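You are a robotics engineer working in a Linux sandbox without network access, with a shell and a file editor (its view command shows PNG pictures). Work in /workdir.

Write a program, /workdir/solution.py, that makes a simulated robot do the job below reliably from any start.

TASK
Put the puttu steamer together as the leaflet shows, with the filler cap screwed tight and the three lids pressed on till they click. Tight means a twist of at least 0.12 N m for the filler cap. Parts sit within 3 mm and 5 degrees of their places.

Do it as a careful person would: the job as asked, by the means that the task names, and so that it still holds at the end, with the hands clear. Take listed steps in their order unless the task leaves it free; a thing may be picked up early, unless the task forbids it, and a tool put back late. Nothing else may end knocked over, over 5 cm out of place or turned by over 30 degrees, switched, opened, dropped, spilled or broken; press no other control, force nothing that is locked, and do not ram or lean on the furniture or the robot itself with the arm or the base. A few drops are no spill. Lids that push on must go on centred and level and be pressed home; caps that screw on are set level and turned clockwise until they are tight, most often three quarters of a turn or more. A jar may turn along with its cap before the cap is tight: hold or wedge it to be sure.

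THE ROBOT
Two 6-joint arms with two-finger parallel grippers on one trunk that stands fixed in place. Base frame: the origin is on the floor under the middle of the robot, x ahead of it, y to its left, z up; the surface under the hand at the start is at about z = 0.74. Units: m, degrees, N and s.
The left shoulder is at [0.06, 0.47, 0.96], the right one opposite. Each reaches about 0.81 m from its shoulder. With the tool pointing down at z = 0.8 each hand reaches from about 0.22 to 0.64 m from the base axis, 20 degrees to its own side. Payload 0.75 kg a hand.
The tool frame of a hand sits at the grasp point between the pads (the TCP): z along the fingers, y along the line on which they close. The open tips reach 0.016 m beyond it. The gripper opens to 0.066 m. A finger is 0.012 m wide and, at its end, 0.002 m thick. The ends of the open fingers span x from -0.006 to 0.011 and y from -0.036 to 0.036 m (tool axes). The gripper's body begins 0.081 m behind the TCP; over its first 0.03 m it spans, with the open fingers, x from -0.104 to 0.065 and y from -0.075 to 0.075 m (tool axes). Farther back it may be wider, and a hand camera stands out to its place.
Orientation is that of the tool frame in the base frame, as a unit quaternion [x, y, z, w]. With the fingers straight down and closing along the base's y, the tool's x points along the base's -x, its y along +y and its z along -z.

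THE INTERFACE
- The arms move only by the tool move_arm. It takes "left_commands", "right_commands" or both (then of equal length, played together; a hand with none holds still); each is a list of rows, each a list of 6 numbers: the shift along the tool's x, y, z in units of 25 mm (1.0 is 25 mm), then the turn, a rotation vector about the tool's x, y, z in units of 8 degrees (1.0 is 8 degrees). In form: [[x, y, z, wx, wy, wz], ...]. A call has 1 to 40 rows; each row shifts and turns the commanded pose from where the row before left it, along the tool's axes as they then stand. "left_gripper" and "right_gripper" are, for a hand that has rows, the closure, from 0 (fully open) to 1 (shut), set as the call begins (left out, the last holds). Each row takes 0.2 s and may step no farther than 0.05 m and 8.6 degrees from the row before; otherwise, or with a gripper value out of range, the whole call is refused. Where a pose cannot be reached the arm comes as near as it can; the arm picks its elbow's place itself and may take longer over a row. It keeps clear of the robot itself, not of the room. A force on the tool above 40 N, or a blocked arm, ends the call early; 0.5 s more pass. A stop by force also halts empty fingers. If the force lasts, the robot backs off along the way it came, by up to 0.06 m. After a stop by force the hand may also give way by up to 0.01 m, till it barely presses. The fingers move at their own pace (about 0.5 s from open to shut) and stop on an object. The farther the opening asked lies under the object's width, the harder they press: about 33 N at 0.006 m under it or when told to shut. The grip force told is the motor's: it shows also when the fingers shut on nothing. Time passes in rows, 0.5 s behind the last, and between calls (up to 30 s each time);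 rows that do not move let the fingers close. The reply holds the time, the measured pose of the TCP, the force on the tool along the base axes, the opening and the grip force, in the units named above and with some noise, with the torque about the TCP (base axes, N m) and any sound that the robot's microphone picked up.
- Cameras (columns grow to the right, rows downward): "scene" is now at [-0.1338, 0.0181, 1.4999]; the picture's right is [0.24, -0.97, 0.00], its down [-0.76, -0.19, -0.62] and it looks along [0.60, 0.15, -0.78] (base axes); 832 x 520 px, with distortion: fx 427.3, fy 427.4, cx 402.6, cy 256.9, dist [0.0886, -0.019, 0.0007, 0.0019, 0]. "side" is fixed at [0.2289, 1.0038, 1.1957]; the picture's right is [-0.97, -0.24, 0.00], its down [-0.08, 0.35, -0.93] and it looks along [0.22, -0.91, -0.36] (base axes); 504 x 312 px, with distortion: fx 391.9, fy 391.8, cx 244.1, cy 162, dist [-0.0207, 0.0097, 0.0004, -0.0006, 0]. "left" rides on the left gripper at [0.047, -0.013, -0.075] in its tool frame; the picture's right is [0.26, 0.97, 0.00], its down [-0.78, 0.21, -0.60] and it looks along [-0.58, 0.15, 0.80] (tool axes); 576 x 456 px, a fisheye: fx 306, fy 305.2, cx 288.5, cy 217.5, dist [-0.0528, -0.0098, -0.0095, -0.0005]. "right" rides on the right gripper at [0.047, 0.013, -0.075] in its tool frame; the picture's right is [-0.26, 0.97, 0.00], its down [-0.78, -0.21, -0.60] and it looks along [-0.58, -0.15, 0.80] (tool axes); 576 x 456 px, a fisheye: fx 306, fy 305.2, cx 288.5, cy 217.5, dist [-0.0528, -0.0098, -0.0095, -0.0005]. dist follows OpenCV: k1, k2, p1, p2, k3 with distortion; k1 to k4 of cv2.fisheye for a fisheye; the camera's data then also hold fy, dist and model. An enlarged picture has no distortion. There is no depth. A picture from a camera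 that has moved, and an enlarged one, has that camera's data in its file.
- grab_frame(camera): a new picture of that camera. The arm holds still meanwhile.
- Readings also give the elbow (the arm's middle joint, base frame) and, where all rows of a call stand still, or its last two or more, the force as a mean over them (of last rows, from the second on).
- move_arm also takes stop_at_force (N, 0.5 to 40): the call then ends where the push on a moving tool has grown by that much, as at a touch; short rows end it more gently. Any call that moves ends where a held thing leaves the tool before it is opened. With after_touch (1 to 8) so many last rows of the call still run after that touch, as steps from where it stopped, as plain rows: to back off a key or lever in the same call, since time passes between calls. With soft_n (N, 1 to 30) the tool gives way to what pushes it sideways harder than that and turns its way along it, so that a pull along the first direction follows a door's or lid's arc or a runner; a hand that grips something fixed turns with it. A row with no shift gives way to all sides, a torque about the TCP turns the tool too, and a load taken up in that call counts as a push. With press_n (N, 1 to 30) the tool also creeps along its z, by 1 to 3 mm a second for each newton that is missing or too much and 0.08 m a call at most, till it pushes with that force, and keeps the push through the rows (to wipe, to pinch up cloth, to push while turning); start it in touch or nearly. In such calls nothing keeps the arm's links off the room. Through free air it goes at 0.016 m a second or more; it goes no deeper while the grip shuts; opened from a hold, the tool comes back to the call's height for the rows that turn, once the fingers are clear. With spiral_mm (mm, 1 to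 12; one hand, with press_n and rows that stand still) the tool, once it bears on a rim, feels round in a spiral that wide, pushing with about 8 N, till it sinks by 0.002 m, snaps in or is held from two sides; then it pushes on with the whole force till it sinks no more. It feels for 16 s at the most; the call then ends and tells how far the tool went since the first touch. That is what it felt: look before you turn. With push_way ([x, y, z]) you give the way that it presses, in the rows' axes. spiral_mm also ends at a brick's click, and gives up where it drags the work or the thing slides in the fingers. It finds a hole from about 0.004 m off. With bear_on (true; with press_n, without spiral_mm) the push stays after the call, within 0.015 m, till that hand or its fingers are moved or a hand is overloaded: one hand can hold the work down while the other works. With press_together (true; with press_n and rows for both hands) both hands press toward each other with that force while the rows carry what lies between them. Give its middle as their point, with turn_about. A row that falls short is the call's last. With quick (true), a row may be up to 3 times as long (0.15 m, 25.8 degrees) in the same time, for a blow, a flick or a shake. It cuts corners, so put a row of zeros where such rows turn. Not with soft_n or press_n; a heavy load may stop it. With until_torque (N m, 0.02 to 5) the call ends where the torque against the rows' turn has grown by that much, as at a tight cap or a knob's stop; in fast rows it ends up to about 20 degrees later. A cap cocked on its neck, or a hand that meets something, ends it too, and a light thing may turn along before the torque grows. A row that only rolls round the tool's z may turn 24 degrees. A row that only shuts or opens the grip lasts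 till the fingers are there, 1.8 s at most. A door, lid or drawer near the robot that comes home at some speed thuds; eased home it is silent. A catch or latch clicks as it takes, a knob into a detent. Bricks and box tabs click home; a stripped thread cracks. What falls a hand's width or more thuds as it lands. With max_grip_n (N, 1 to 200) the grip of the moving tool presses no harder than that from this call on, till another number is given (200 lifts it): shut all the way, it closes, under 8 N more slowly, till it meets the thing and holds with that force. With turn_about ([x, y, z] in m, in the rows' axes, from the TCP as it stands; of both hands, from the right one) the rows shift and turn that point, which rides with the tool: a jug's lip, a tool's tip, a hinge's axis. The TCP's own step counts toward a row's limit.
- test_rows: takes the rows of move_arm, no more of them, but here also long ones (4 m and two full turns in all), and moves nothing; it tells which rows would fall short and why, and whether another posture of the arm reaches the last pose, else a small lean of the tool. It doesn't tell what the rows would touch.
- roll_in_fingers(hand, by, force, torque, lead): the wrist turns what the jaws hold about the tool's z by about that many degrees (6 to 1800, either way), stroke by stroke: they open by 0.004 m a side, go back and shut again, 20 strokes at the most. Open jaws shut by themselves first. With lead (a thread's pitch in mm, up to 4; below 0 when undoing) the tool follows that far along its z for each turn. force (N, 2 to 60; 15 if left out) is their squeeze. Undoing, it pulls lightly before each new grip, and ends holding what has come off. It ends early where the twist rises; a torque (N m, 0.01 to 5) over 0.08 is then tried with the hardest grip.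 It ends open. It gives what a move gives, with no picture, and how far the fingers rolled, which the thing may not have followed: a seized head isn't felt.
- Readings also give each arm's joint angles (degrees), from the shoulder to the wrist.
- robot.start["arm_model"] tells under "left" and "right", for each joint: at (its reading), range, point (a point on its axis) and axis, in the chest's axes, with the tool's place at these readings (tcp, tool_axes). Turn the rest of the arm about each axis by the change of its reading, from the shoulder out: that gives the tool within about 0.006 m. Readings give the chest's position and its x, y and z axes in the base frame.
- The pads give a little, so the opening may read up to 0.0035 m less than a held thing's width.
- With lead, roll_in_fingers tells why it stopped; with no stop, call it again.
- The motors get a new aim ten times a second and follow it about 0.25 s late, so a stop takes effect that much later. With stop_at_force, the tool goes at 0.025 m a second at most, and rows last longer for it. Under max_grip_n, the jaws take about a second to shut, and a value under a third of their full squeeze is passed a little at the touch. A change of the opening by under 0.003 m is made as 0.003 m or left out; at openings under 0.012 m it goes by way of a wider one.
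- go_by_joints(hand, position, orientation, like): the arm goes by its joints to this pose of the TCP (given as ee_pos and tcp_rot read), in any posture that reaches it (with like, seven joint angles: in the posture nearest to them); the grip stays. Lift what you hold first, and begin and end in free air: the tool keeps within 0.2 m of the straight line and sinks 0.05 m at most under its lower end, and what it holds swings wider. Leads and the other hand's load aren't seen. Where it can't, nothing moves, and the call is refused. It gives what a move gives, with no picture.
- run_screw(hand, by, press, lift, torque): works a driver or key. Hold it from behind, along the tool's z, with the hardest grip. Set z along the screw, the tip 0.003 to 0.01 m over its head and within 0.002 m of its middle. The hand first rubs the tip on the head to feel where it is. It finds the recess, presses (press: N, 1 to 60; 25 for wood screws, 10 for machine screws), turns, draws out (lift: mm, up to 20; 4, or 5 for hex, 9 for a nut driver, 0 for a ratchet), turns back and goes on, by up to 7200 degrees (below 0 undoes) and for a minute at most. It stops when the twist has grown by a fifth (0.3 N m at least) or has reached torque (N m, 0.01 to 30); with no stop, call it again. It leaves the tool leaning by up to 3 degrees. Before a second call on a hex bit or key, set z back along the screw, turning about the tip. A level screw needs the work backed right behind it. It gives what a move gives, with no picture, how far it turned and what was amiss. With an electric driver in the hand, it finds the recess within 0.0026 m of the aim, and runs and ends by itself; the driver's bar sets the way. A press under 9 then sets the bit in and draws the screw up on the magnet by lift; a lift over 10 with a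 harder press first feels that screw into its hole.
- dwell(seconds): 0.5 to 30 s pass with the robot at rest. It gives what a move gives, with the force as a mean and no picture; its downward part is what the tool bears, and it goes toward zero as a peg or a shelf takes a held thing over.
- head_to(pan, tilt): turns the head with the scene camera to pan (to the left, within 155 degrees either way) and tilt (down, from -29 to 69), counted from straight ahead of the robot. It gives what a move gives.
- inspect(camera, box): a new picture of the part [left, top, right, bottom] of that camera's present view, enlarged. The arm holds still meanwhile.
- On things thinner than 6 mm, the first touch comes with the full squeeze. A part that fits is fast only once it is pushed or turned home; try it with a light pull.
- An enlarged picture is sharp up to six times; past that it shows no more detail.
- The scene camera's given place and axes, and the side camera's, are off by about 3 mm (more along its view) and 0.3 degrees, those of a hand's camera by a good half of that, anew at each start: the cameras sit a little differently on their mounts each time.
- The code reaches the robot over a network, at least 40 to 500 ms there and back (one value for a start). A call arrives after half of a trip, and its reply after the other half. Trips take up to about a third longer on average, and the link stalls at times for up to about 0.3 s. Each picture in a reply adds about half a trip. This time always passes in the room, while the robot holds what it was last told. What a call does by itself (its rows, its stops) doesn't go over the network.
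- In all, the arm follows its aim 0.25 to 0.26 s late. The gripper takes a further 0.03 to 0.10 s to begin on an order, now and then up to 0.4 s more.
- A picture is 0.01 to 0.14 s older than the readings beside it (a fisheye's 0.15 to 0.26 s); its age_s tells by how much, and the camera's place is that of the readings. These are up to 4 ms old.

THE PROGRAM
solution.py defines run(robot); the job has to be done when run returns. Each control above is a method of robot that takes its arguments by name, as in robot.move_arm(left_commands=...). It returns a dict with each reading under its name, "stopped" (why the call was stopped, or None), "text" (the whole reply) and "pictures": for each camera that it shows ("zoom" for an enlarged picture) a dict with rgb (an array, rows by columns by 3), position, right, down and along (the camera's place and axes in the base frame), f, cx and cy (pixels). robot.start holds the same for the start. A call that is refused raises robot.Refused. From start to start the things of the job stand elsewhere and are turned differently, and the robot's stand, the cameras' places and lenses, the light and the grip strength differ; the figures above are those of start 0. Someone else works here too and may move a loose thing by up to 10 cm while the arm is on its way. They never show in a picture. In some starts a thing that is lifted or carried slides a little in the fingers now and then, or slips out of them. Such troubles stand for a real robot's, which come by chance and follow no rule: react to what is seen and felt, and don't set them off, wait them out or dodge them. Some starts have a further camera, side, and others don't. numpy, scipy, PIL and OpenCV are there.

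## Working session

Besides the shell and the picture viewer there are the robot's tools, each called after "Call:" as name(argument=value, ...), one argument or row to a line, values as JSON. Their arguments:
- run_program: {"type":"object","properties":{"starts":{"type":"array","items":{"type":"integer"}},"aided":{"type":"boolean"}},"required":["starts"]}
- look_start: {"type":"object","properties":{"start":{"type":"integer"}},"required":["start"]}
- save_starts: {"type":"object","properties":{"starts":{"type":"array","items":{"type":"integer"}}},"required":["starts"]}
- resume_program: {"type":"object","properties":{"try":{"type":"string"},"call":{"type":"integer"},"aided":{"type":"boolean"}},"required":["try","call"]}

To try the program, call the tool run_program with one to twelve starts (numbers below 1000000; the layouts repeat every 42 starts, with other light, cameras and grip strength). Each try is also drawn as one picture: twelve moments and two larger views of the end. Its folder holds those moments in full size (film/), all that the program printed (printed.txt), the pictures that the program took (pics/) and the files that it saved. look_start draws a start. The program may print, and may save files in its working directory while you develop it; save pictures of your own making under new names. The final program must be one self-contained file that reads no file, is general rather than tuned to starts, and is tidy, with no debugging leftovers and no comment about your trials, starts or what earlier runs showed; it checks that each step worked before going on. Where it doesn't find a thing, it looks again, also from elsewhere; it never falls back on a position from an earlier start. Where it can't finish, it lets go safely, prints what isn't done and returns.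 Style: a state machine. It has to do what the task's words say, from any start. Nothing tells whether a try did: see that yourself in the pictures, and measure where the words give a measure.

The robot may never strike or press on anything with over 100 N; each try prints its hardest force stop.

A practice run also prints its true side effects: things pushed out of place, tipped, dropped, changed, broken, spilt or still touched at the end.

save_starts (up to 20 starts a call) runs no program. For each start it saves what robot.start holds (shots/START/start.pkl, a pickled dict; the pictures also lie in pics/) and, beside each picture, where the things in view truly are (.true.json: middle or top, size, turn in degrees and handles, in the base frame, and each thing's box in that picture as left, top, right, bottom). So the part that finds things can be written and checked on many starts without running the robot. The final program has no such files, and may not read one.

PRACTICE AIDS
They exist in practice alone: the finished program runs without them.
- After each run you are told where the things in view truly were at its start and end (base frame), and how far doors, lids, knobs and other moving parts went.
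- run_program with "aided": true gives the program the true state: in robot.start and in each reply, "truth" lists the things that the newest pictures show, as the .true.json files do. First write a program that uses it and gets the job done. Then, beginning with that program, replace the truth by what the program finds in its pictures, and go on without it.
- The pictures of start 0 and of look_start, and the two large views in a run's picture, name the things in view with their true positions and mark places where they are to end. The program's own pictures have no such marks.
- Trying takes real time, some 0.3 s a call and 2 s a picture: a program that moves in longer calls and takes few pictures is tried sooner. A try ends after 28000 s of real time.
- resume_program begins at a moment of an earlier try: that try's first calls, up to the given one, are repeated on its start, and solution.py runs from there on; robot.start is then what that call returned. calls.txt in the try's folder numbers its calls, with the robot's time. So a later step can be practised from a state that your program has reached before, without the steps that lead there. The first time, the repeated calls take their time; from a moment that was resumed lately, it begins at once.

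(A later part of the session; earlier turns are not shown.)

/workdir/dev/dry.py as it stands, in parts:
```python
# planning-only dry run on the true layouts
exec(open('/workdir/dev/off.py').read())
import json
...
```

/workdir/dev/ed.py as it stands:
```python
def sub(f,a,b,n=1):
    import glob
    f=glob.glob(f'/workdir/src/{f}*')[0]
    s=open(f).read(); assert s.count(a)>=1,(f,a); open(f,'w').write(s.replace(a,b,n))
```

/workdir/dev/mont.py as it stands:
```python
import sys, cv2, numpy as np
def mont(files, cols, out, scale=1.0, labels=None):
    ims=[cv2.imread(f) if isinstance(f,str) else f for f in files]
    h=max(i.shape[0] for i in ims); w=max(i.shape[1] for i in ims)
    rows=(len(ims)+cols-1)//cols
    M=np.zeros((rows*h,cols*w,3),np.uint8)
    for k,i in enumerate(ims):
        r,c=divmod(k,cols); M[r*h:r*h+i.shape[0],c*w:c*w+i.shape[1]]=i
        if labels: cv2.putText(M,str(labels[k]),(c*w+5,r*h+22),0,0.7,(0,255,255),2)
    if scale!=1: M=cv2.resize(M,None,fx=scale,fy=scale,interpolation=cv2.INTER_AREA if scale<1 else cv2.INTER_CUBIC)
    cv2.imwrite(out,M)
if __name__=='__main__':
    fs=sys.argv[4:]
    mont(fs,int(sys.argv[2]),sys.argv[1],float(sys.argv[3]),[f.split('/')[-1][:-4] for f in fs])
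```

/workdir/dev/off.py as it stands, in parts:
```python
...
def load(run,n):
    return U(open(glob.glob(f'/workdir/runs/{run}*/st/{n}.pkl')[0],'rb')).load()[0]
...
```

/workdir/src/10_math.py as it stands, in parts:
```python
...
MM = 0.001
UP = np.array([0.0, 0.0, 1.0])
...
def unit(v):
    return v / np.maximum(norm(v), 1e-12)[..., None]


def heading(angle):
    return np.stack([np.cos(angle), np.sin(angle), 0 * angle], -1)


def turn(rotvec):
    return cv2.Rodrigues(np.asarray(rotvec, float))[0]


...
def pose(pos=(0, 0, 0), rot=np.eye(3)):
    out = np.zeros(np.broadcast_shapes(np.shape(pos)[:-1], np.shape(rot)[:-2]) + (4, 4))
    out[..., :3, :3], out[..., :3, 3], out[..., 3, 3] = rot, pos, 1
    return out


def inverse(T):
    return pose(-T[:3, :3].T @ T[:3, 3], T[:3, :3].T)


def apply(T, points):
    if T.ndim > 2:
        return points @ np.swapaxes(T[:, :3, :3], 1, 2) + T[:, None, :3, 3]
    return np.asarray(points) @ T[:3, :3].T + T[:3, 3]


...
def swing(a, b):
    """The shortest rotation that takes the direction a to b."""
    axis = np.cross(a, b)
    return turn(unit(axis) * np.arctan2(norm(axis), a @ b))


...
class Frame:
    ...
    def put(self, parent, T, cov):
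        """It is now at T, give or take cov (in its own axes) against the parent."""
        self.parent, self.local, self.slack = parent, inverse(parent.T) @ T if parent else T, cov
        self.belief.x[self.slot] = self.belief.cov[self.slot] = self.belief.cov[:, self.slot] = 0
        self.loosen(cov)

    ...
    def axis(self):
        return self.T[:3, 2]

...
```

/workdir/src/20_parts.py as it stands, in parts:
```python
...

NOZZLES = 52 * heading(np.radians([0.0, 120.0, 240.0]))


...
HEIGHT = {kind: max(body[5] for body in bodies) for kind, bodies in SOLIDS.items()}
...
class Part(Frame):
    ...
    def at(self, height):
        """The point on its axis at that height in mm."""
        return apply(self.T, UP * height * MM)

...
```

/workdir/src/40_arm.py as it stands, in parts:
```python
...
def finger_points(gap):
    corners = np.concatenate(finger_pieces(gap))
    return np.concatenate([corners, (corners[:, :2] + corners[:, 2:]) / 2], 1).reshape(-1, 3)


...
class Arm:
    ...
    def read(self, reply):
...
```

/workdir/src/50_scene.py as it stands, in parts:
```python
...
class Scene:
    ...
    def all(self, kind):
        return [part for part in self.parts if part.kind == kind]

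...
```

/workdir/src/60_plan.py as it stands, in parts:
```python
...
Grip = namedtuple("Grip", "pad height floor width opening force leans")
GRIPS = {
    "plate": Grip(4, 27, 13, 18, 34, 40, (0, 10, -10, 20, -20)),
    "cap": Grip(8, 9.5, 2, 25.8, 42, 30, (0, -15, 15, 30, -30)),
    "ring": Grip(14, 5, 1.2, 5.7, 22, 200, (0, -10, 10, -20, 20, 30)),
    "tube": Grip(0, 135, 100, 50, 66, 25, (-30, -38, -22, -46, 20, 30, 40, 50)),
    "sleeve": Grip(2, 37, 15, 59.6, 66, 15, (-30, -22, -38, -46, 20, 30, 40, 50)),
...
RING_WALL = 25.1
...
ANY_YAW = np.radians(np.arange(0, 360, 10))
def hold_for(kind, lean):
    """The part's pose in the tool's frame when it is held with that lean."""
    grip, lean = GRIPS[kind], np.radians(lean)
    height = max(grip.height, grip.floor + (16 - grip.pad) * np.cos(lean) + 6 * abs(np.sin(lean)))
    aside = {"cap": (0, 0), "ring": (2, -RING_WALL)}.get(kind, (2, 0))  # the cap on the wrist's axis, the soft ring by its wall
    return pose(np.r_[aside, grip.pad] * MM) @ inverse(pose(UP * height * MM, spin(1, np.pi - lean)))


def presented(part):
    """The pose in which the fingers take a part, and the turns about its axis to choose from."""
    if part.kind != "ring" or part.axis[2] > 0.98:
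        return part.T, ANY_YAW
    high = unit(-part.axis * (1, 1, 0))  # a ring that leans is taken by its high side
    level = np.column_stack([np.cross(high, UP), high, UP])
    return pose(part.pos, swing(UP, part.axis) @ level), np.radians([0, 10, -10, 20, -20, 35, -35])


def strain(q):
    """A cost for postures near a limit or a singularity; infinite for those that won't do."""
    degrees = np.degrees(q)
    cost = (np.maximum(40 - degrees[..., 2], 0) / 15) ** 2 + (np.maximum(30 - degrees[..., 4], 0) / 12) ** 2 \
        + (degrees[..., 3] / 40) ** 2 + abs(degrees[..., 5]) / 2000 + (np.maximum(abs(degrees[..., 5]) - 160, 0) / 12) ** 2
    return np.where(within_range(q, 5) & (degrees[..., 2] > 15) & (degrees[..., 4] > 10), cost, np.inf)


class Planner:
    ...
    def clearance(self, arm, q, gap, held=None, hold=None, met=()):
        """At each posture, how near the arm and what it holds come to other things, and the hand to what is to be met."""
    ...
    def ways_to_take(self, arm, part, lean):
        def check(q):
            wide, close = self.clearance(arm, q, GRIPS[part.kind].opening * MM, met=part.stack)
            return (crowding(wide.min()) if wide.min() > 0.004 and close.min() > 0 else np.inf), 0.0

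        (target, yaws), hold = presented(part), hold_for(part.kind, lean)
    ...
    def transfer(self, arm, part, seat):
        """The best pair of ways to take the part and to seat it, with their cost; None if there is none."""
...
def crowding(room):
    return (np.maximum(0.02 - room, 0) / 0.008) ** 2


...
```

```bash
cd /workdir && cat > tmp/e.py <<'E'
exec(open('/workdir/dev/ed.py').read())
s=open('/workdir/src/60_plan.py').read()
a=s.index('def presented(part):'); b=s.index('def strain(q):')
s=s[:a]+'''def presented(part):
    """The pose in which the fingers take a part, and the turns about its axis to choose from."""
    if part.kind != "ring" or part.axis[2] > 0.98 or not isinstance(part.parent, Part):
        return part.T, ANY_YAW
    high = unit(-part.axis * (1, 1, 0))  # a ring that hangs on a nozzle is taken by its high side, and the pinch levels it
    tilt = 0.14 * (high @ unit(part.parent.pos - part.pos) > 0.2)  # away from the cap
    rot = turn(tilt * np.cross(high, UP)) @ np.column_stack([np.cross(high, UP), high, UP])
    pinched = part.middle + RING_WALL * MM * swing(UP, part.axis) @ high
    pinched[2] = part.parent.at(NOZZLE_TOP + 2.5 + 10 * tilt)[2]
    return pose(pinched - rot @ (0, RING_WALL, HEIGHT["ring"] / 2) * MM, rot), np.radians([0, 8, -8, 16, -16])


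'''+s[b:]
s=s.replace('''        def check(q):
            wide, close = self.clearance(arm, q, GRIPS[part.kind].opening * MM, met=part.stack)
            return (crowding(wide.min()) if wide.min() > 0.004 and close.min() > 0 else np.inf), 0.0
''','''        hung = part.kind == "ring" and isinstance(part.parent, Part)
        met = part.stack + self.scene.all("cap") * hung

        def check(q):
            wide, close = self.clearance(arm, q, GRIPS[part.kind].opening * MM, met=met)
            return (crowding(wide.min()) if wide.min() > 0.004 and close.min() > -0.001 * hung else np.inf), 0.0
''')
s=s.replace('Grip(14, 5, 1.2, 5.7, 22, 200','Grip(14, 5, 1.2, 5.7, 18, 200')
s=s.replace('height = max(grip.height, grip.floor','height = max(grip.height, grip.floor')
open('/workdir/src/60_plan.py','w').write(s)
sub('20','''NOZZLES = 52 * heading(np.radians([0.0, 120.0, 240.0]))
''','''NOZZLES, NOZZLE_TOP = 52 * heading(np.radians([0.0, 120.0, 240.0])), 30.4
''')
E
python3 tmp/e.py; cat > tmp/t.py <<'E'
exec(open('/workdir/dev/off.py').read())
def note(*a): pass
print(hold_for('ring',0).round(4)); 
for run,n in (('024_start43',177),('024_start43',209),('024_start47',152),('024_start47',195)):
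    job=load(run,n); ring=job.part; arm=job.scene.left
    T=presented(ring)[0]; tool=T@inverse(hold_for('ring',0))
    print(run,n,'tips over nozzle top %.1f'%((apply(tool,finger_points(.018))[:,2].min()-ring.parent.at(30.4)[2])/MM),'ring top',(ring.top-ring.parent.at(30.4)[2])/MM)
    pos=ring.pos; out=[]
    for a in range(0,360,30):
        high=heading(np.radians(a)); ring.put(ring.parent,pose(pos,turn(np.radians(20)*np.cross(high,UP))),ring.slack)
        p=job.planner.transfer(arm,ring,job.seat); out.append(p and '%.1f/%d'%(p[0],p[1].lean))
    print(out)
E
python3 tmp/t.py
```

```text
[[-1.    0.   -0.    0.  ]
 [ 0.    1.    0.   -0.03]
 [ 0.    0.   -1.    0.02]
 [ 0.    0.    0.    1.  ]]
024_start43 177 tips over nozzle top 1.9 ring top 9.6325402979196
['1.5/0', '1.5/0', '1.6/0', '1.7/0', '1.8/0', '1.9/0', '1.9/0', '1.8/0', '2.2/0', '2.0/0', '2.0/0', '1.6/0']
024_start43 209 tips over nozzle top 1.9 ring top 5.86541467103463
['1.8/0', '2.5/10', '2.5/-10', '1.7/0', '1.8/0', '1.9/0', '1.9/0', '1.8/0', '2.2/0', '2.0/0', '1.9/0', '1.9/0']
024_start47 152 tips over nozzle top 2.0 ring top 6.264628839723119
['3.0/10', '2.8/10', '2.9/10', '3.3/10', '4.2/10', '3.6/-10', '2.8/-10', '2.8/-10', '2.6/-10', '2.7/-10', '4.0/-20', '4.4/20']
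024_start47 195 tips over nozzle top 2.0 ring top 7.907944366410402
['2.9/10', '2.8/10', '3.0/10', '3.3/10', '4.2/10', '4.2/10', '4.0/-20', '3.8/-20', '2.7/-10', '2.8/-10', '4.0/-20', '4.4/20']
```

```bash
cd /workdir && ls && wc -l src/*.py
```

```text
dev
pics
runs
shots
solution.py
src
src_old
start0
tmp
  164 src/10_math.py
  133 src/20_parts.py
  207 src/30_vision.py
  268 src/40_arm.py
  226 src/50_scene.py
  234 src/60_plan.py
  582 src/70_job.py
 1814 total
```

```bash
cd /workdir && cat src/70_job.py | head -520
```

```text
# ---------------------------------------------------------------- the job

LEAFLET = [("plate", 0), ("cap", 0)] + [(kind, n) for kind in ("ring", "tube", "sleeve", "sieve", "lid") for n in range(3)]

# Where each kind sits: on what, how high on it, how high above that it first meets something, from how high above
# it the hand may let it slide the rest of the way, and how closely it has to be aimed (mm).
SEATS = {
    "plate": ("pot", 78, 7, 0, 1.1),
    "cap": ("plate", 36.5, 8, 0, 0.7),
    "ring": ("plate", 10, 20.4, 21, 1.5),
    "tube": ("plate", 17, 13.4, 0, 1.5),
    "sleeve": ("tube", 45, 105, 60, 1.5),
    "sieve": ("tube", 13.4, 136.6, 45, 1.0),
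    "lid": ("tube", 143, 7, 0, 1.2),
}
FASTENED = "cap", "lid"
EASY_REACH = 0.565  # from the shoulder to the pot, for the cap to be turned with the fingers straight down
TIGHT = 0.24  # N m as read: 0.12, the wrist's friction and a margin
STRADDLE = 0.047  # an opening that passes a nozzle and meets its ring
PATIENCE = 6  # troubles with one step


def tool_pose(arm, way, reach, height, lean=0.0, roll=0.0):
    """A tool pose by direction, distance from the shoulder, height, lean and roll, as for the left arm (degrees)."""
    way, lean, roll = np.radians([way * arm.side, lean, roll * arm.side])
    return pose(np.r_[arm.shoulder[:2], height] + reach * heading(way), spin(2, way) @ spin(1, np.pi - lean) @ spin(2, roll))


def sits(part, seat):
    return norm(part.pos - seat_pose(seat)[:3, 3]) < 0.003 and angle_between(part.axis, seat.holder.axis) < 4


class Job:
    """A state machine: each state does one thing, checks it and returns the next state."""

    def __init__(self, robot):
        self.robot, self.scene = robot, Scene(robot)
        self.planner = Planner(self.scene)
        self.fitted, self.troubles = {}, Counter()
        self.arm = self.step = self.part = self.seat = self.way = self.planned_hold = None
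        self.board_area = self.nozzles = None
        self.strokes = 0

    def run(self, state=None):
        state = state or self.survey
        while state:
            note("state", self, state)
            try:
                state = state()
            except (Trouble, self.robot.Refused) as trouble:
                print(f"{state.__name__}: {trouble}")
                note("TROUBLE", trouble)
                self.troubles[self.step] += 1
                self.planner.failed += [self.way.q[-1]] if self.way else []
                state = getattr(trouble, "remedy", None) or self.recover
                if self.giving_up:
                    state = self.recover if self.troubles[self.step] <= PATIENCE + 3 else None
        print("Not done: " + ", ".join(f"{kind} {n + 1}" for kind, n in self.todo) if self.todo else "The steamer is put together.")

    @property
    def giving_up(self):
        return self.troubles[self.step] > PATIENCE

    @property
    def todo(self):
        return [step for step in LEAFLET if self.fitted.get(step) not in self.scene.parts]

    # -- moves

    def travel(self, arm, goal):
        if not arm.sure:
            arm.take_over()
        arm.parked = False
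        way, room = self.planner.route(arm, goal)
        arm.follow(way, 0.18 if arm.load else 0.28, room=room)

    def park(self, arm):
        if not arm.parked:
            self.travel(arm, arm.solve(tool_pose(arm, 25, 0.27, 1.07, 0, 60)))
            arm.parked = True

    def rise(self, height, speed=0.07):
        """Go straight up, or back along the fingers where the arm is too short for that."""
        arm = self.arm
        goals = shifted(arm.T, np.array([height * UP, 0.6 * height * (UP - arm.T[:3, 2]), -height * arm.T[:3, 2]]))
        arm.follow(arm.lines(goals[within_range(arm.solve(goals), 1).argmax()]), speed)

    def lower_to(self, height, speed):
        """Lower the held part along the axis of its seat; tells by how much it fell short."""
        self.arm.follow(self.arm.lines(self.tool_over_seat(height)), speed, free=False)
        note("lower", height / MM, self.offset / MM, self.arm.force)
        return self.offset[2] - height

    def close_on(self, tool):
        """Shut the fingers on the part with the tool at that pose."""
        arm, part, grip = self.arm, self.part, GRIPS[self.part.kind]
        arm.settle(np.zeros(3), tool[:3, 3], *{"ring": (0.0013, 0.0016), "cap": (0.0011, 0.003), "lid": (0.0012, 0.003)}.get(part.kind, (0.0016, 0.005)))
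        arm.shut(grip.force)
        note("grasp", part.kind, arm.gap, twist_between(tool, arm.T))
        if not self.gripping():
            raise Trouble(f"the fingers closed to {arm.gap / MM:.0f} mm on the {part.kind}")
        T = presented(part)[0]
        astray = apply(inverse(arm.T) @ T, grip.height * MM * UP)[1] - hold_for(part.kind, 0)[1, 3]
        part.put(arm, shifted(T, -astray * arm.T[:3, 1]), spread(1.5, 1.5))
        arm.load = part

    def let_go(self, T):
        """Open the fingers; the part then lies at about T."""
        arm, part, holder = self.arm, self.part, self.seat.holder
        if part.kind in FASTENED:
            arm.relax()
        arm.open_to(min(OPEN, (GRIPS[part.kind].width + (24 if part.kind == "ring" else 10)) * MM))
        arm.load = None
        part.put(holder, T, spread(1.5, (1.2, 1.2, 3)) if self.mounting else STANDING)
        self.jostle()

    def jostle(self):
        """What bears the part may have been pushed a little."""
        for bearer in self.seat.holder.stack if self.mounting else ():
            bearer.loosen(spread((0.7, 0.7, 0.05), (0.1, 0.1, 0.7)))

    # -- measures

    @property
    def mounting(self):
        return self.seat.holder is not self.scene.board

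    @property
    def hold(self):
        return inverse(self.arm.T) @ self.part.T

    @property
    def offset(self):
        return apply(inverse(seat_pose(self.seat)), self.part.pos)

    def gripping(self):
        width = GRIPS[self.part.kind].width
        return max(width - 5, 0.4 * width) < self.arm.gap / MM < width + 2.5

    def clicked(self):
        return self.part.kind == "lid" and self.mounting and ("snap" in self.arm.heard or "click" in self.arm.heard)

    def look(self, **options):
        return self.scene.look([self.part] + [self.seat.holder] * self.mounting, self.arm, **options)

    def tool_over_seat(self, height):
        """The tool's pose with the held part that high above its seat."""
        return shifted(seat_pose(self.seat) @ pose(rot=spin(2, self.way.yaw)), height * UP) @ inverse(self.hold)

    def hook_poses(self):
        tools = self.planner.hooking(self.arm, self.part, self.hold, self.seat, self.tool_over_seat(self.seat.stroke), 0)[1]
        if tools is None:
            raise Trouble(f"no room to hook the {self.part.kind} on")
        return tools

    def caught_poses(self):
        """How the part may lie if it was caught on its way down to the seat."""
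        seat, kind = seat_pose(self.seat), self.part.kind
        if kind == "ring":
            return [seat @ pose((10 * UP - 1.5 * high) * MM, turn(np.radians(22) * np.cross(high, UP)))
                    for high in heading(np.radians(np.arange(0, 360, 20)))]
        return [shifted(seat, height * UP) for height in np.arange(0.006, self.seat.stroke + 0.003, 0.006)]

    def slid_poses(self):
        """How the held part may lie if it has turned between the pads or sunk."""
        pads = self.arm.T @ pose(UP * GRIPS[self.part.kind].pad * MM)
        return [shifted(pads @ pose(rot=spin(1, np.radians(turned))) @ inverse(pads) @ self.part.T, -sunk * MM * UP)
                for sunk in (0, 7, 14) for turned in (0, 7, -7, 14, -14, 22, -22, 31, -31)][1:]

    def seat_for(self, kind, n):
        holder, height, *lengths = SEATS[kind]
        holder = self.scene.all("pot")[0] if holder == "pot" else self.fitted[holder, n * (holder == "tube")]
        offset, yaws = height * UP, ANY_YAW
        inward = inverse(holder.T)[:3] @ np.r_[self.scene.left.shoulder, 1]
        if kind == "plate":
            yaws = np.arctan2(inward[1], inward[0]) + np.radians(np.add.outer([0, 120, 240], [-8, 0, 8]).ravel())
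        elif kind in ("ring", "tube"):
            self.nozzles = self.nozzles or sorted(NOZZLES, key=lambda nozzle: nozzle @ inward)
            offset = offset + self.nozzles[n]
        return Seat(holder, offset, *np.multiply(lengths, MM), yaws)

    def pot_too_far(self):
        return norm((self.scene.all("pot")[0].pos - self.scene.left.shoulder)[:2]) - EASY_REACH

    # -- states

    def survey(self):
        """Put the arms aside, find the parts, and learn from them where the hands truly are."""
        scene = self.scene
        for arm in scene.arms:
            self.park(arm)
        scene.aim_head()
        scene.find(scene.tiles())
        if not scene.all("pot"):
            raise Trouble("the pot is not to be seen")
        for arm, way in ((scene.right, -42), (scene.left, -25)):
            for turned, reach, height, lean, roll in ((0, 0.42, 1.02, 0, 0), (-12, 0.52, 1.0, 28, 150), (8, 0.4, 0.98, 0, 80)):
                self.travel(arm, arm.solve(tool_pose(arm, way + turned, reach, height, lean, roll)))
                scene.look([], arm)
            if arm is scene.right:
                self.park(arm)
        standing = np.array([part.pos[:2] for part in scene.parts if abs(part.pos[2] - scene.board.pos[2]) < 0.003])
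        self.board_area = cv2.convexHull(standing.astype(np.float32))
        return self.choose

    def review(self):
        """Put the arms aside and take stock."""
        for arm in self.scene.arms:
            self.park(arm)
        self.scene.review()
        self.fitted = {step: part for step, part in self.fitted.items() if part in self.scene.parts}
        if not (self.arm and self.arm.load):
            return self.choose
        return self.carry if self.todo[0] == self.step and self.seat.holder in self.scene.parts else self.set_down

    def choose(self):
        """Take up the leaflet's next step: pick a part for it, and have it handed on if it is out of reach."""
        scene = self.scene
        if self.giving_up or not self.todo:
            return self.finish
        if self.board_area is None:
            return self.survey
        if scene.doubted:
            return self.review
        kind, n = self.step = self.todo[0]
        if not scene.all("pot"):
            raise Trouble("the pot is not to be seen")
        seat = self.seat_for(kind, n)
        loose = sorted((part for part in scene.all(kind) if part not in self.fitted.values()),
                       key=lambda part: norm(part.pos - scene.left.shoulder))
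        loose = [part for part in loose if part.parent is not scene.board] or loose
        if not loose:
            raise Trouble(f"no {kind} is to be seen")
        if kind not in FASTENED and sits(loose[0], seat):
            self.fitted[self.step] = loose[0]
            return self.choose
        plans = []
        for part in loose:
            plan = self.planner.transfer(scene.left, part, seat)
            if plan:
                plans.append((plan[0], scene.left, part, seat, plan[1]))
                if plan[1].cost < 1:
                    break
        if min([plan[4].cost for plan in plans], default=np.inf) > 2.5:
            for part in loose:
                relay = self.relay(scene.right, part, seat) or not plans and self.relay(scene.left, part, seat)
                if relay:
                    plans.append(relay)
                    break
        if not plans:
            self.part, self.seat = loose[0], seat
            if kind == "ring" and self.part.parent is seat.holder:
                return self.tamp
            raise Trouble(f"no way to bring a {kind} to its place", self.make_room)
        note("plans", [(round(float(p[0]), 1), p[1].name, p[2].pos, p[4].lean) for p in plans])
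        _, self.arm, self.part, self.seat, self.way = min(plans, key=lambda plan: plan[0])
        return self.approach

    def free_spots(self, arm, part, shunned=None):
        """Free places on the board for an arm to stand a part, those first where the left arm can take it well."""
        scene = self.scene
        grid = np.array([(x, y, scene.board.pos[2]) for x, y in itertools.product(*(np.arange(*ends, 0.015) for ends in WORK_AREA))
                         if cv2.pointPolygonTest(self.board_area, (x, y), True) > 0.012])
        others = [other for other in scene.parts if other is not part]
        room = np.min([norm((grid - other.pos)[:, :2]) - RADIUS[other.kind] * MM for other in others], 0) - RADIUS[part.kind] * MM
        shade = np.max([other.skin[:, 2].max() - grid[:, 2] - norm((grid - other.pos)[:, :2]) for other in others], 0)
        costs = np.maximum(norm(grid - scene.left.shoulder) - 0.56, 0) + np.maximum(norm(grid - arm.shoulder) - 0.6, 0) \
            + 2 * np.maximum(0.05 - room, 0) + np.maximum(shade, 0) + np.where(room > 0.012, 0, np.inf)
        if shunned:
            costs += 3 * np.maximum(0.14 - norm(grid - shunned.pos), 0)
        places = []
        for k in np.argsort(costs):
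            if len(places) < 10 and np.isfinite(costs[k]) and all(norm(grid[k] - other) > 0.025 for other in places):
                places.append(grid[k])
        return [Seat(scene.board, apply(inverse(scene.board.T), place) / MM, 0.003, 0, 0.005, ANY_YAW) for place in places]

    def relay(self, arm, part, seat):
        """A plan for an arm to stand a part where the left arm can take it well."""
        planner, left, was, best = self.planner, self.scene.left, part.local, None
        if norm((part.pos - arm.shoulder)[:2]) > norm((part.pos - left.shoulder)[:2]) + 0.06:
            return None
        for tried, spot in enumerate(self.free_spots(arm, part)):
            if best and tried >= 3:
                break
            first = planner.transfer(arm, part, spot)
            part.local = pose(spot.offset * MM)
            second = first and planner.transfer(left, part, seat)
            part.local = was
            if second and (not best or second[0] + 0.3 * first[0] + 2 < best[0]):
                best = second[0] + 0.3 * first[0] + 2, arm, part, spot, first[1]
        return best

    def make_room(self):
        """Stand the loose part that most hems in the wanted one somewhere else."""
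        scene, wanted = self.scene, self.part
        loose = [part for part in scene.parts if part.parent is scene.board and part.kind != "pot" and part is not wanted]

        def still_hemmed_in(without):
            scene.parts.remove(without)
            ways = any(self.planner.ways_to_take(arm, wanted, lean) for arm in scene.arms for lean in GRIPS[wanted.kind].leans)
            scene.parts.append(without)
            return not ways

        for part in sorted(sorted(loose, key=lambda part: norm(part.pos - wanted.pos) - part.extent)[:4], key=still_hemmed_in):
            for arm in sorted(scene.arms, key=lambda arm: norm(part.pos - arm.shoulder)):
                for spot in self.free_spots(arm, part, wanted):
                    plan = self.planner.transfer(arm, part, spot)
                    if plan:
                        self.arm, self.part, self.seat, self.way = arm, part, spot, plan[1]
                        return self.approach
        return self.review

    def approach(self):
        """Bring the open hand over the part and see exactly where that is."""
        arm, part = self.arm, self.part
        for other in self.scene.arms:
            if other is not arm:
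                self.park(other)
        arm.set_opening(GRIPS[part.kind].opening * MM)
        self.travel(arm, self.way.q[-1])
        part.loosen(spread((1, 1, 0.1), 0.05))
        if not self.scene.look([part], arm, head=False):
            self.scene.doubted.add(part)
            raise Trouble(f"the {part.kind} is not where it was")
        if self.scene.doubted and self.troubles[self.step] < 2:
            raise Trouble("something has been moved")
        return self.grasp

    def grasp(self):
        arm, part = self.arm, self.part
        tool = presented(part)[0] @ pose(rot=spin(2, self.way.yaw)) @ inverse(hold_for(part.kind, self.way.lean))
        arm.follow(arm.lines(shifted(tool, (hover(tool, part.top) - 0.012) * UP), shifted(tool, 0.0005 * UP)), 0.045)
        if norm(arm.pos - tool[:3, 3]) > 0.007:
            raise Trouble(f"the fingers don't get round the {part.kind}")
        self.close_on(tool)
        self.rise(HOVER, 0.05)
        return self.carry

    def carry(self):
        arm = self.arm
        ways = self.planner.ways_to_seat(arm, self.part, self.hold, self.seat)
        if not ways:
            raise Trouble(f"no way to seat the {self.part.kind}", self.set_down)
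        self.planned_hold = self.hold
        roll = -2.4 if self.part.kind == "cap" else arm.q[5]
        self.way = min(ways, key=lambda way: way.cost + ((way.q[0, 5] - roll) / 2) ** 2)
        note("way", self.way.cost, np.degrees(self.way.q[0]), self.way.short)
        self.travel(arm, self.way.q[-1])
        return self.align

    def align(self):
        """See how the part lies in the hand and against its seat, and bring it just over that."""
        arm, part, seat = self.arm, self.part, self.seat
        part.loosen(spread(1.0, 1.0))
        hooked = self.mounting and part.kind in HOOKS
        for _ in range(1 + (seat.within < 0.8 * MM)):
            before = self.offset
            if not self.gripping():
                raise Trouble(f"the {part.kind} has left the fingers")
            if not self.look() and not self.look(else_at=self.slid_poses()):
                self.scene.doubted |= set(getattr(seat.holder, "stack", ()))
                raise Trouble(f"the {part.kind} is not seen in the hand over its place")
            note("seen", before / MM, self.offset / MM, angle_between(part.axis, UP), twist_between(self.planned_hold, self.hold) * np.repeat([1000, 57.3], 3))
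            if norm(apply(self.hold, SKIN[part.kind]) - apply(self.planned_hold, SKIN[part.kind])).max() > 0.012 \
                    or norm(self.offset[:2]) > 0.025:
                return self.carry
            poised = self.hook_poses()[0] if hooked else \
                arm.tool(arm.solve(self.tool_over_seat(seat.stroke)) - np.eye(6)[1] * 0.005 / self.reach)
            if norm(poised[:3, 3] - arm.pos) > 0.003:
                arm.follow(arm.lines(poised), 0.03)
            part.loosen(spread(0.3, 0.3))
        foot = self.hold[:3, 3]
        arm.settle(foot, apply(poised, foot), seat.within, 3.3 * seat.within)
        return self.hook if hooked else self.enter if self.mounting else self.lower

    def hook(self):
        arm, part = self.arm, self.part
        for k, tool in enumerate(self.hook_poses()[1:]):
            arm.follow(arm.lines(tool), 0.02, free=False)
            note("hook", self.offset / MM - self.seat.stroke / MM * UP, twist_between(tool, arm.T) * np.repeat([1000, 57.3], 3), arm.force)
        self.jostle()
        if part.kind == "ring":  # the finger inside it can't pass the nozzle, so it has to hang free and then slide down by itself
            free = apply(seat_pose(self.seat), (self.seat.stroke - 0.003) * UP) + 0.0003 * arm.T[:3, 1]
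            arm.settle(self.hold[:3, 3], free, 0.0008, 0.0015, creep=True)
            return self.release
        if self.offset[2] > self.seat.stroke - 0.002:
            raise Trouble(f"the {part.kind} doesn't go on")
        return self.press if part.kind == "lid" else self.lower

    @property
    def reach(self):
        return norm((self.part.pos - self.arm.shoulder)[:2])

    def enter(self):
        """Let the part down past the first rim that it has to clear."""
        arm, part, seat = self.arm, self.part, self.seat
        for depth in (self.offset[2] - seat.stroke + 0.005, 0.003):
            if self.offset[2] > seat.stroke - 0.0022:
                arm.dip(depth / self.reach)
                note("enter", seat.stroke / MM, self.offset / MM, arm.force)
        self.jostle()
        if part.kind == "cap":
            return self.start_thread
        if self.offset[2] > seat.stroke - 0.002:
            raise Trouble(f"the {part.kind} doesn't go in")
        return self.lower

    def lower(self):
        end = self.way.short or -0.002
        for length in (0.02, 0.04):
            if self.offset[2] > end + length + 0.012 and self.lower_to(self.offset[2] - length, 0.035) > 0.008:
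                raise Trouble(f"the {self.part.kind} sticks")
        if self.lower_to(end, 0.03) > 0.008:
            raise Trouble(f"the {self.part.kind} doesn't go down")
        return self.draw_near if self.part.kind == "plate" and self.mounting and self.pot_too_far() > 0.006 else self.release

    def draw_near(self):
        """Pull the pot closer, by the plate that now sits in it."""
        arm, pot, far = self.arm, self.seat.holder, self.pot_too_far()
        others = [part for part in self.scene.parts if part not in (pot, self.part)]
        ways = spin(2, np.radians([0, 15, -15, 30, -30, 45, -45])) @ unit((arm.shoulder - pot.pos) * (1, 1, 0))
        ways *= max(min(far, 0.04), far - 0.012)
        room = np.minimum(self.planner.distance(pot.skin + ways[:, None], others), 0.012)
        before = self.part.pos
        arm.follow(arm.lines(shifted(self.tool_over_seat(-0.002), ways[room.argmax()])), 0.02, free=False)
        pot.put(pot.parent, shifted(pot.T, (self.part.pos - before) * (1, 1, 0)), STANDING)
        return self.release

    def start_thread(self):
        """Give the cap a first small turn and see that it has come down on the thread."""
        arm = self.arm
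        self.strokes, upright = 0, angle_between(arm.T[:3, 2], -UP) < 4
        arm.send([arm.pressing(arm.q, 3)] * 3)
        if upright and self.offset[2] > 0.006:
            arm.roll_to(min(np.degrees(arm.aim[5]) + 60, 165), 10)
        if self.offset[2] > 0.006:
            arm.pause(2)
            self.part.loosen(spread(1, 1))
            if not self.look() or self.offset[2] > 0.0068:
                raise Trouble("the cap doesn't take the thread")
        return self.screw if upright else self.regrip

    def screw(self):
        """Turn the cap as far as the wrist goes or till it resists, and then feel whether it is tight."""
        arm = self.arm
        self.strokes += 1
        if self.strokes > 8:
            raise Trouble("the cap doesn't get tight")
        arm.send([arm.pressing(arm.q, 3)] * 3)
        stopped = arm.roll_to(140, 10, until_torque=0.08)["stopped"]
        note("stroke", stopped, np.degrees(arm.q[5]), self.offset / MM, arm.torque, arm.force)
        if not self.gripping():
            raise Trouble("the cap has left the fingers")
        if stopped or arm.torque[2] > 0.12:
            arm.send([arm.aim + arm.pressing(arm.q, 19) - arm.pressing(arm.q, 3)] * 4)
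            felt = []
            while np.degrees(arm.aim[5]) < 168 and len(felt) < 8:
                arm.roll_to(np.degrees(arm.aim[5]) + 4, 4)
                felt.append(arm.torque[2])
                note("tighten", np.degrees(arm.q[5]), self.offset / MM, arm.torque, arm.force)
                if len(felt) > 1 and min(felt[-2:]) > TIGHT:
                    self.seat.holder.loosen(spread((1, 1, 0), (0, 0, 6)))
                    self.seat.holder.parent.loosen(spread((2, 2, 0), 0))
                    return self.release
        return self.regrip

    def regrip(self):
        """Let go of the cap, turn the wrist back and take it again."""
        arm, part, target = self.arm, self.part, seat_pose(self.seat)
        self.let_go(shifted(target, UP * np.clip(self.offset[2], 0, 0.005)))

        def upright(roll):
            return np.r_[arm.solve(pose(part.pos, target[:3, :3]) @ inverse(hold_for("cap", 0)))[:5], roll]

        if angle_between(arm.T[:3, 2], -UP) > 4:
            arm.follow(arm.lines(arm.tool(upright(arm.q[5]))), 0.05)
        arm.roll_to(-165, 22)
        arm.pause(1)
        if not self.look(head=False):
            raise Trouble("the cap is not on the neck")
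        note("regrip", self.offset / MM)
        goal = upright(arm.q[5])
        arm.follow([goal[None]], 0.02)
        self.close_on(arm.tool(goal))
        return self.screw

    def press(self):
        """Push the lid straight down, harder and harder, till it clicks."""
        arm = self.arm
        for force in (6, 12, 17, 21, 25, 29, 33):
            arm.send([arm.pressing(arm.solve(self.tool_over_seat(self.offset[2])), force)] * 4)
            note("press", force, self.offset / MM, arm.force, arm.heard)
            if self.clicked():
                return self.release
        raise Trouble("the lid doesn't click")

    def release(self):
        part, seat = self.part, self.seat
        target, back = seat_pose(seat), seat.stroke + 0.6 * HOVER - self.offset[2]
        self.let_go(pose(target[:3, 3], swing(part.axis, target[:3, 2]) @ part.T[:3, :3]))
        self.rise(max(back, hover(self.arm.T, part.top)))
        return self.check if self.mounting else self.choose

    def check(self):
        """See that the part sits in its place."""
        part, seat = self.part, self.seat
        if part.kind in FASTENED and not self.giving_up:  # felt tight or heard to click, so not to be taken again
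            self.fitted[self.step] = part
        if not self.look(least=0.72, else_at=self.caught_poses()):
            self.scene.doubted.add(part)
            raise Trouble(f"the {part.kind} is not seen in its place")
        note("CHECK", part.kind, self.offset / MM, angle_between(part.axis, seat.holder.axis))
        if not sits(part, seat):
            raise Trouble(f"the {part.kind} doesn't sit in its place", self.choose)
        self.fitted[self.step] = part
        return self.choose

    def tamp(self):
        """Push a ring that is jammed on its nozzle down, with a fingertip on either side."""
        arm, part, target = self.scene.left, self.part, seat_pose(self.seat)
```

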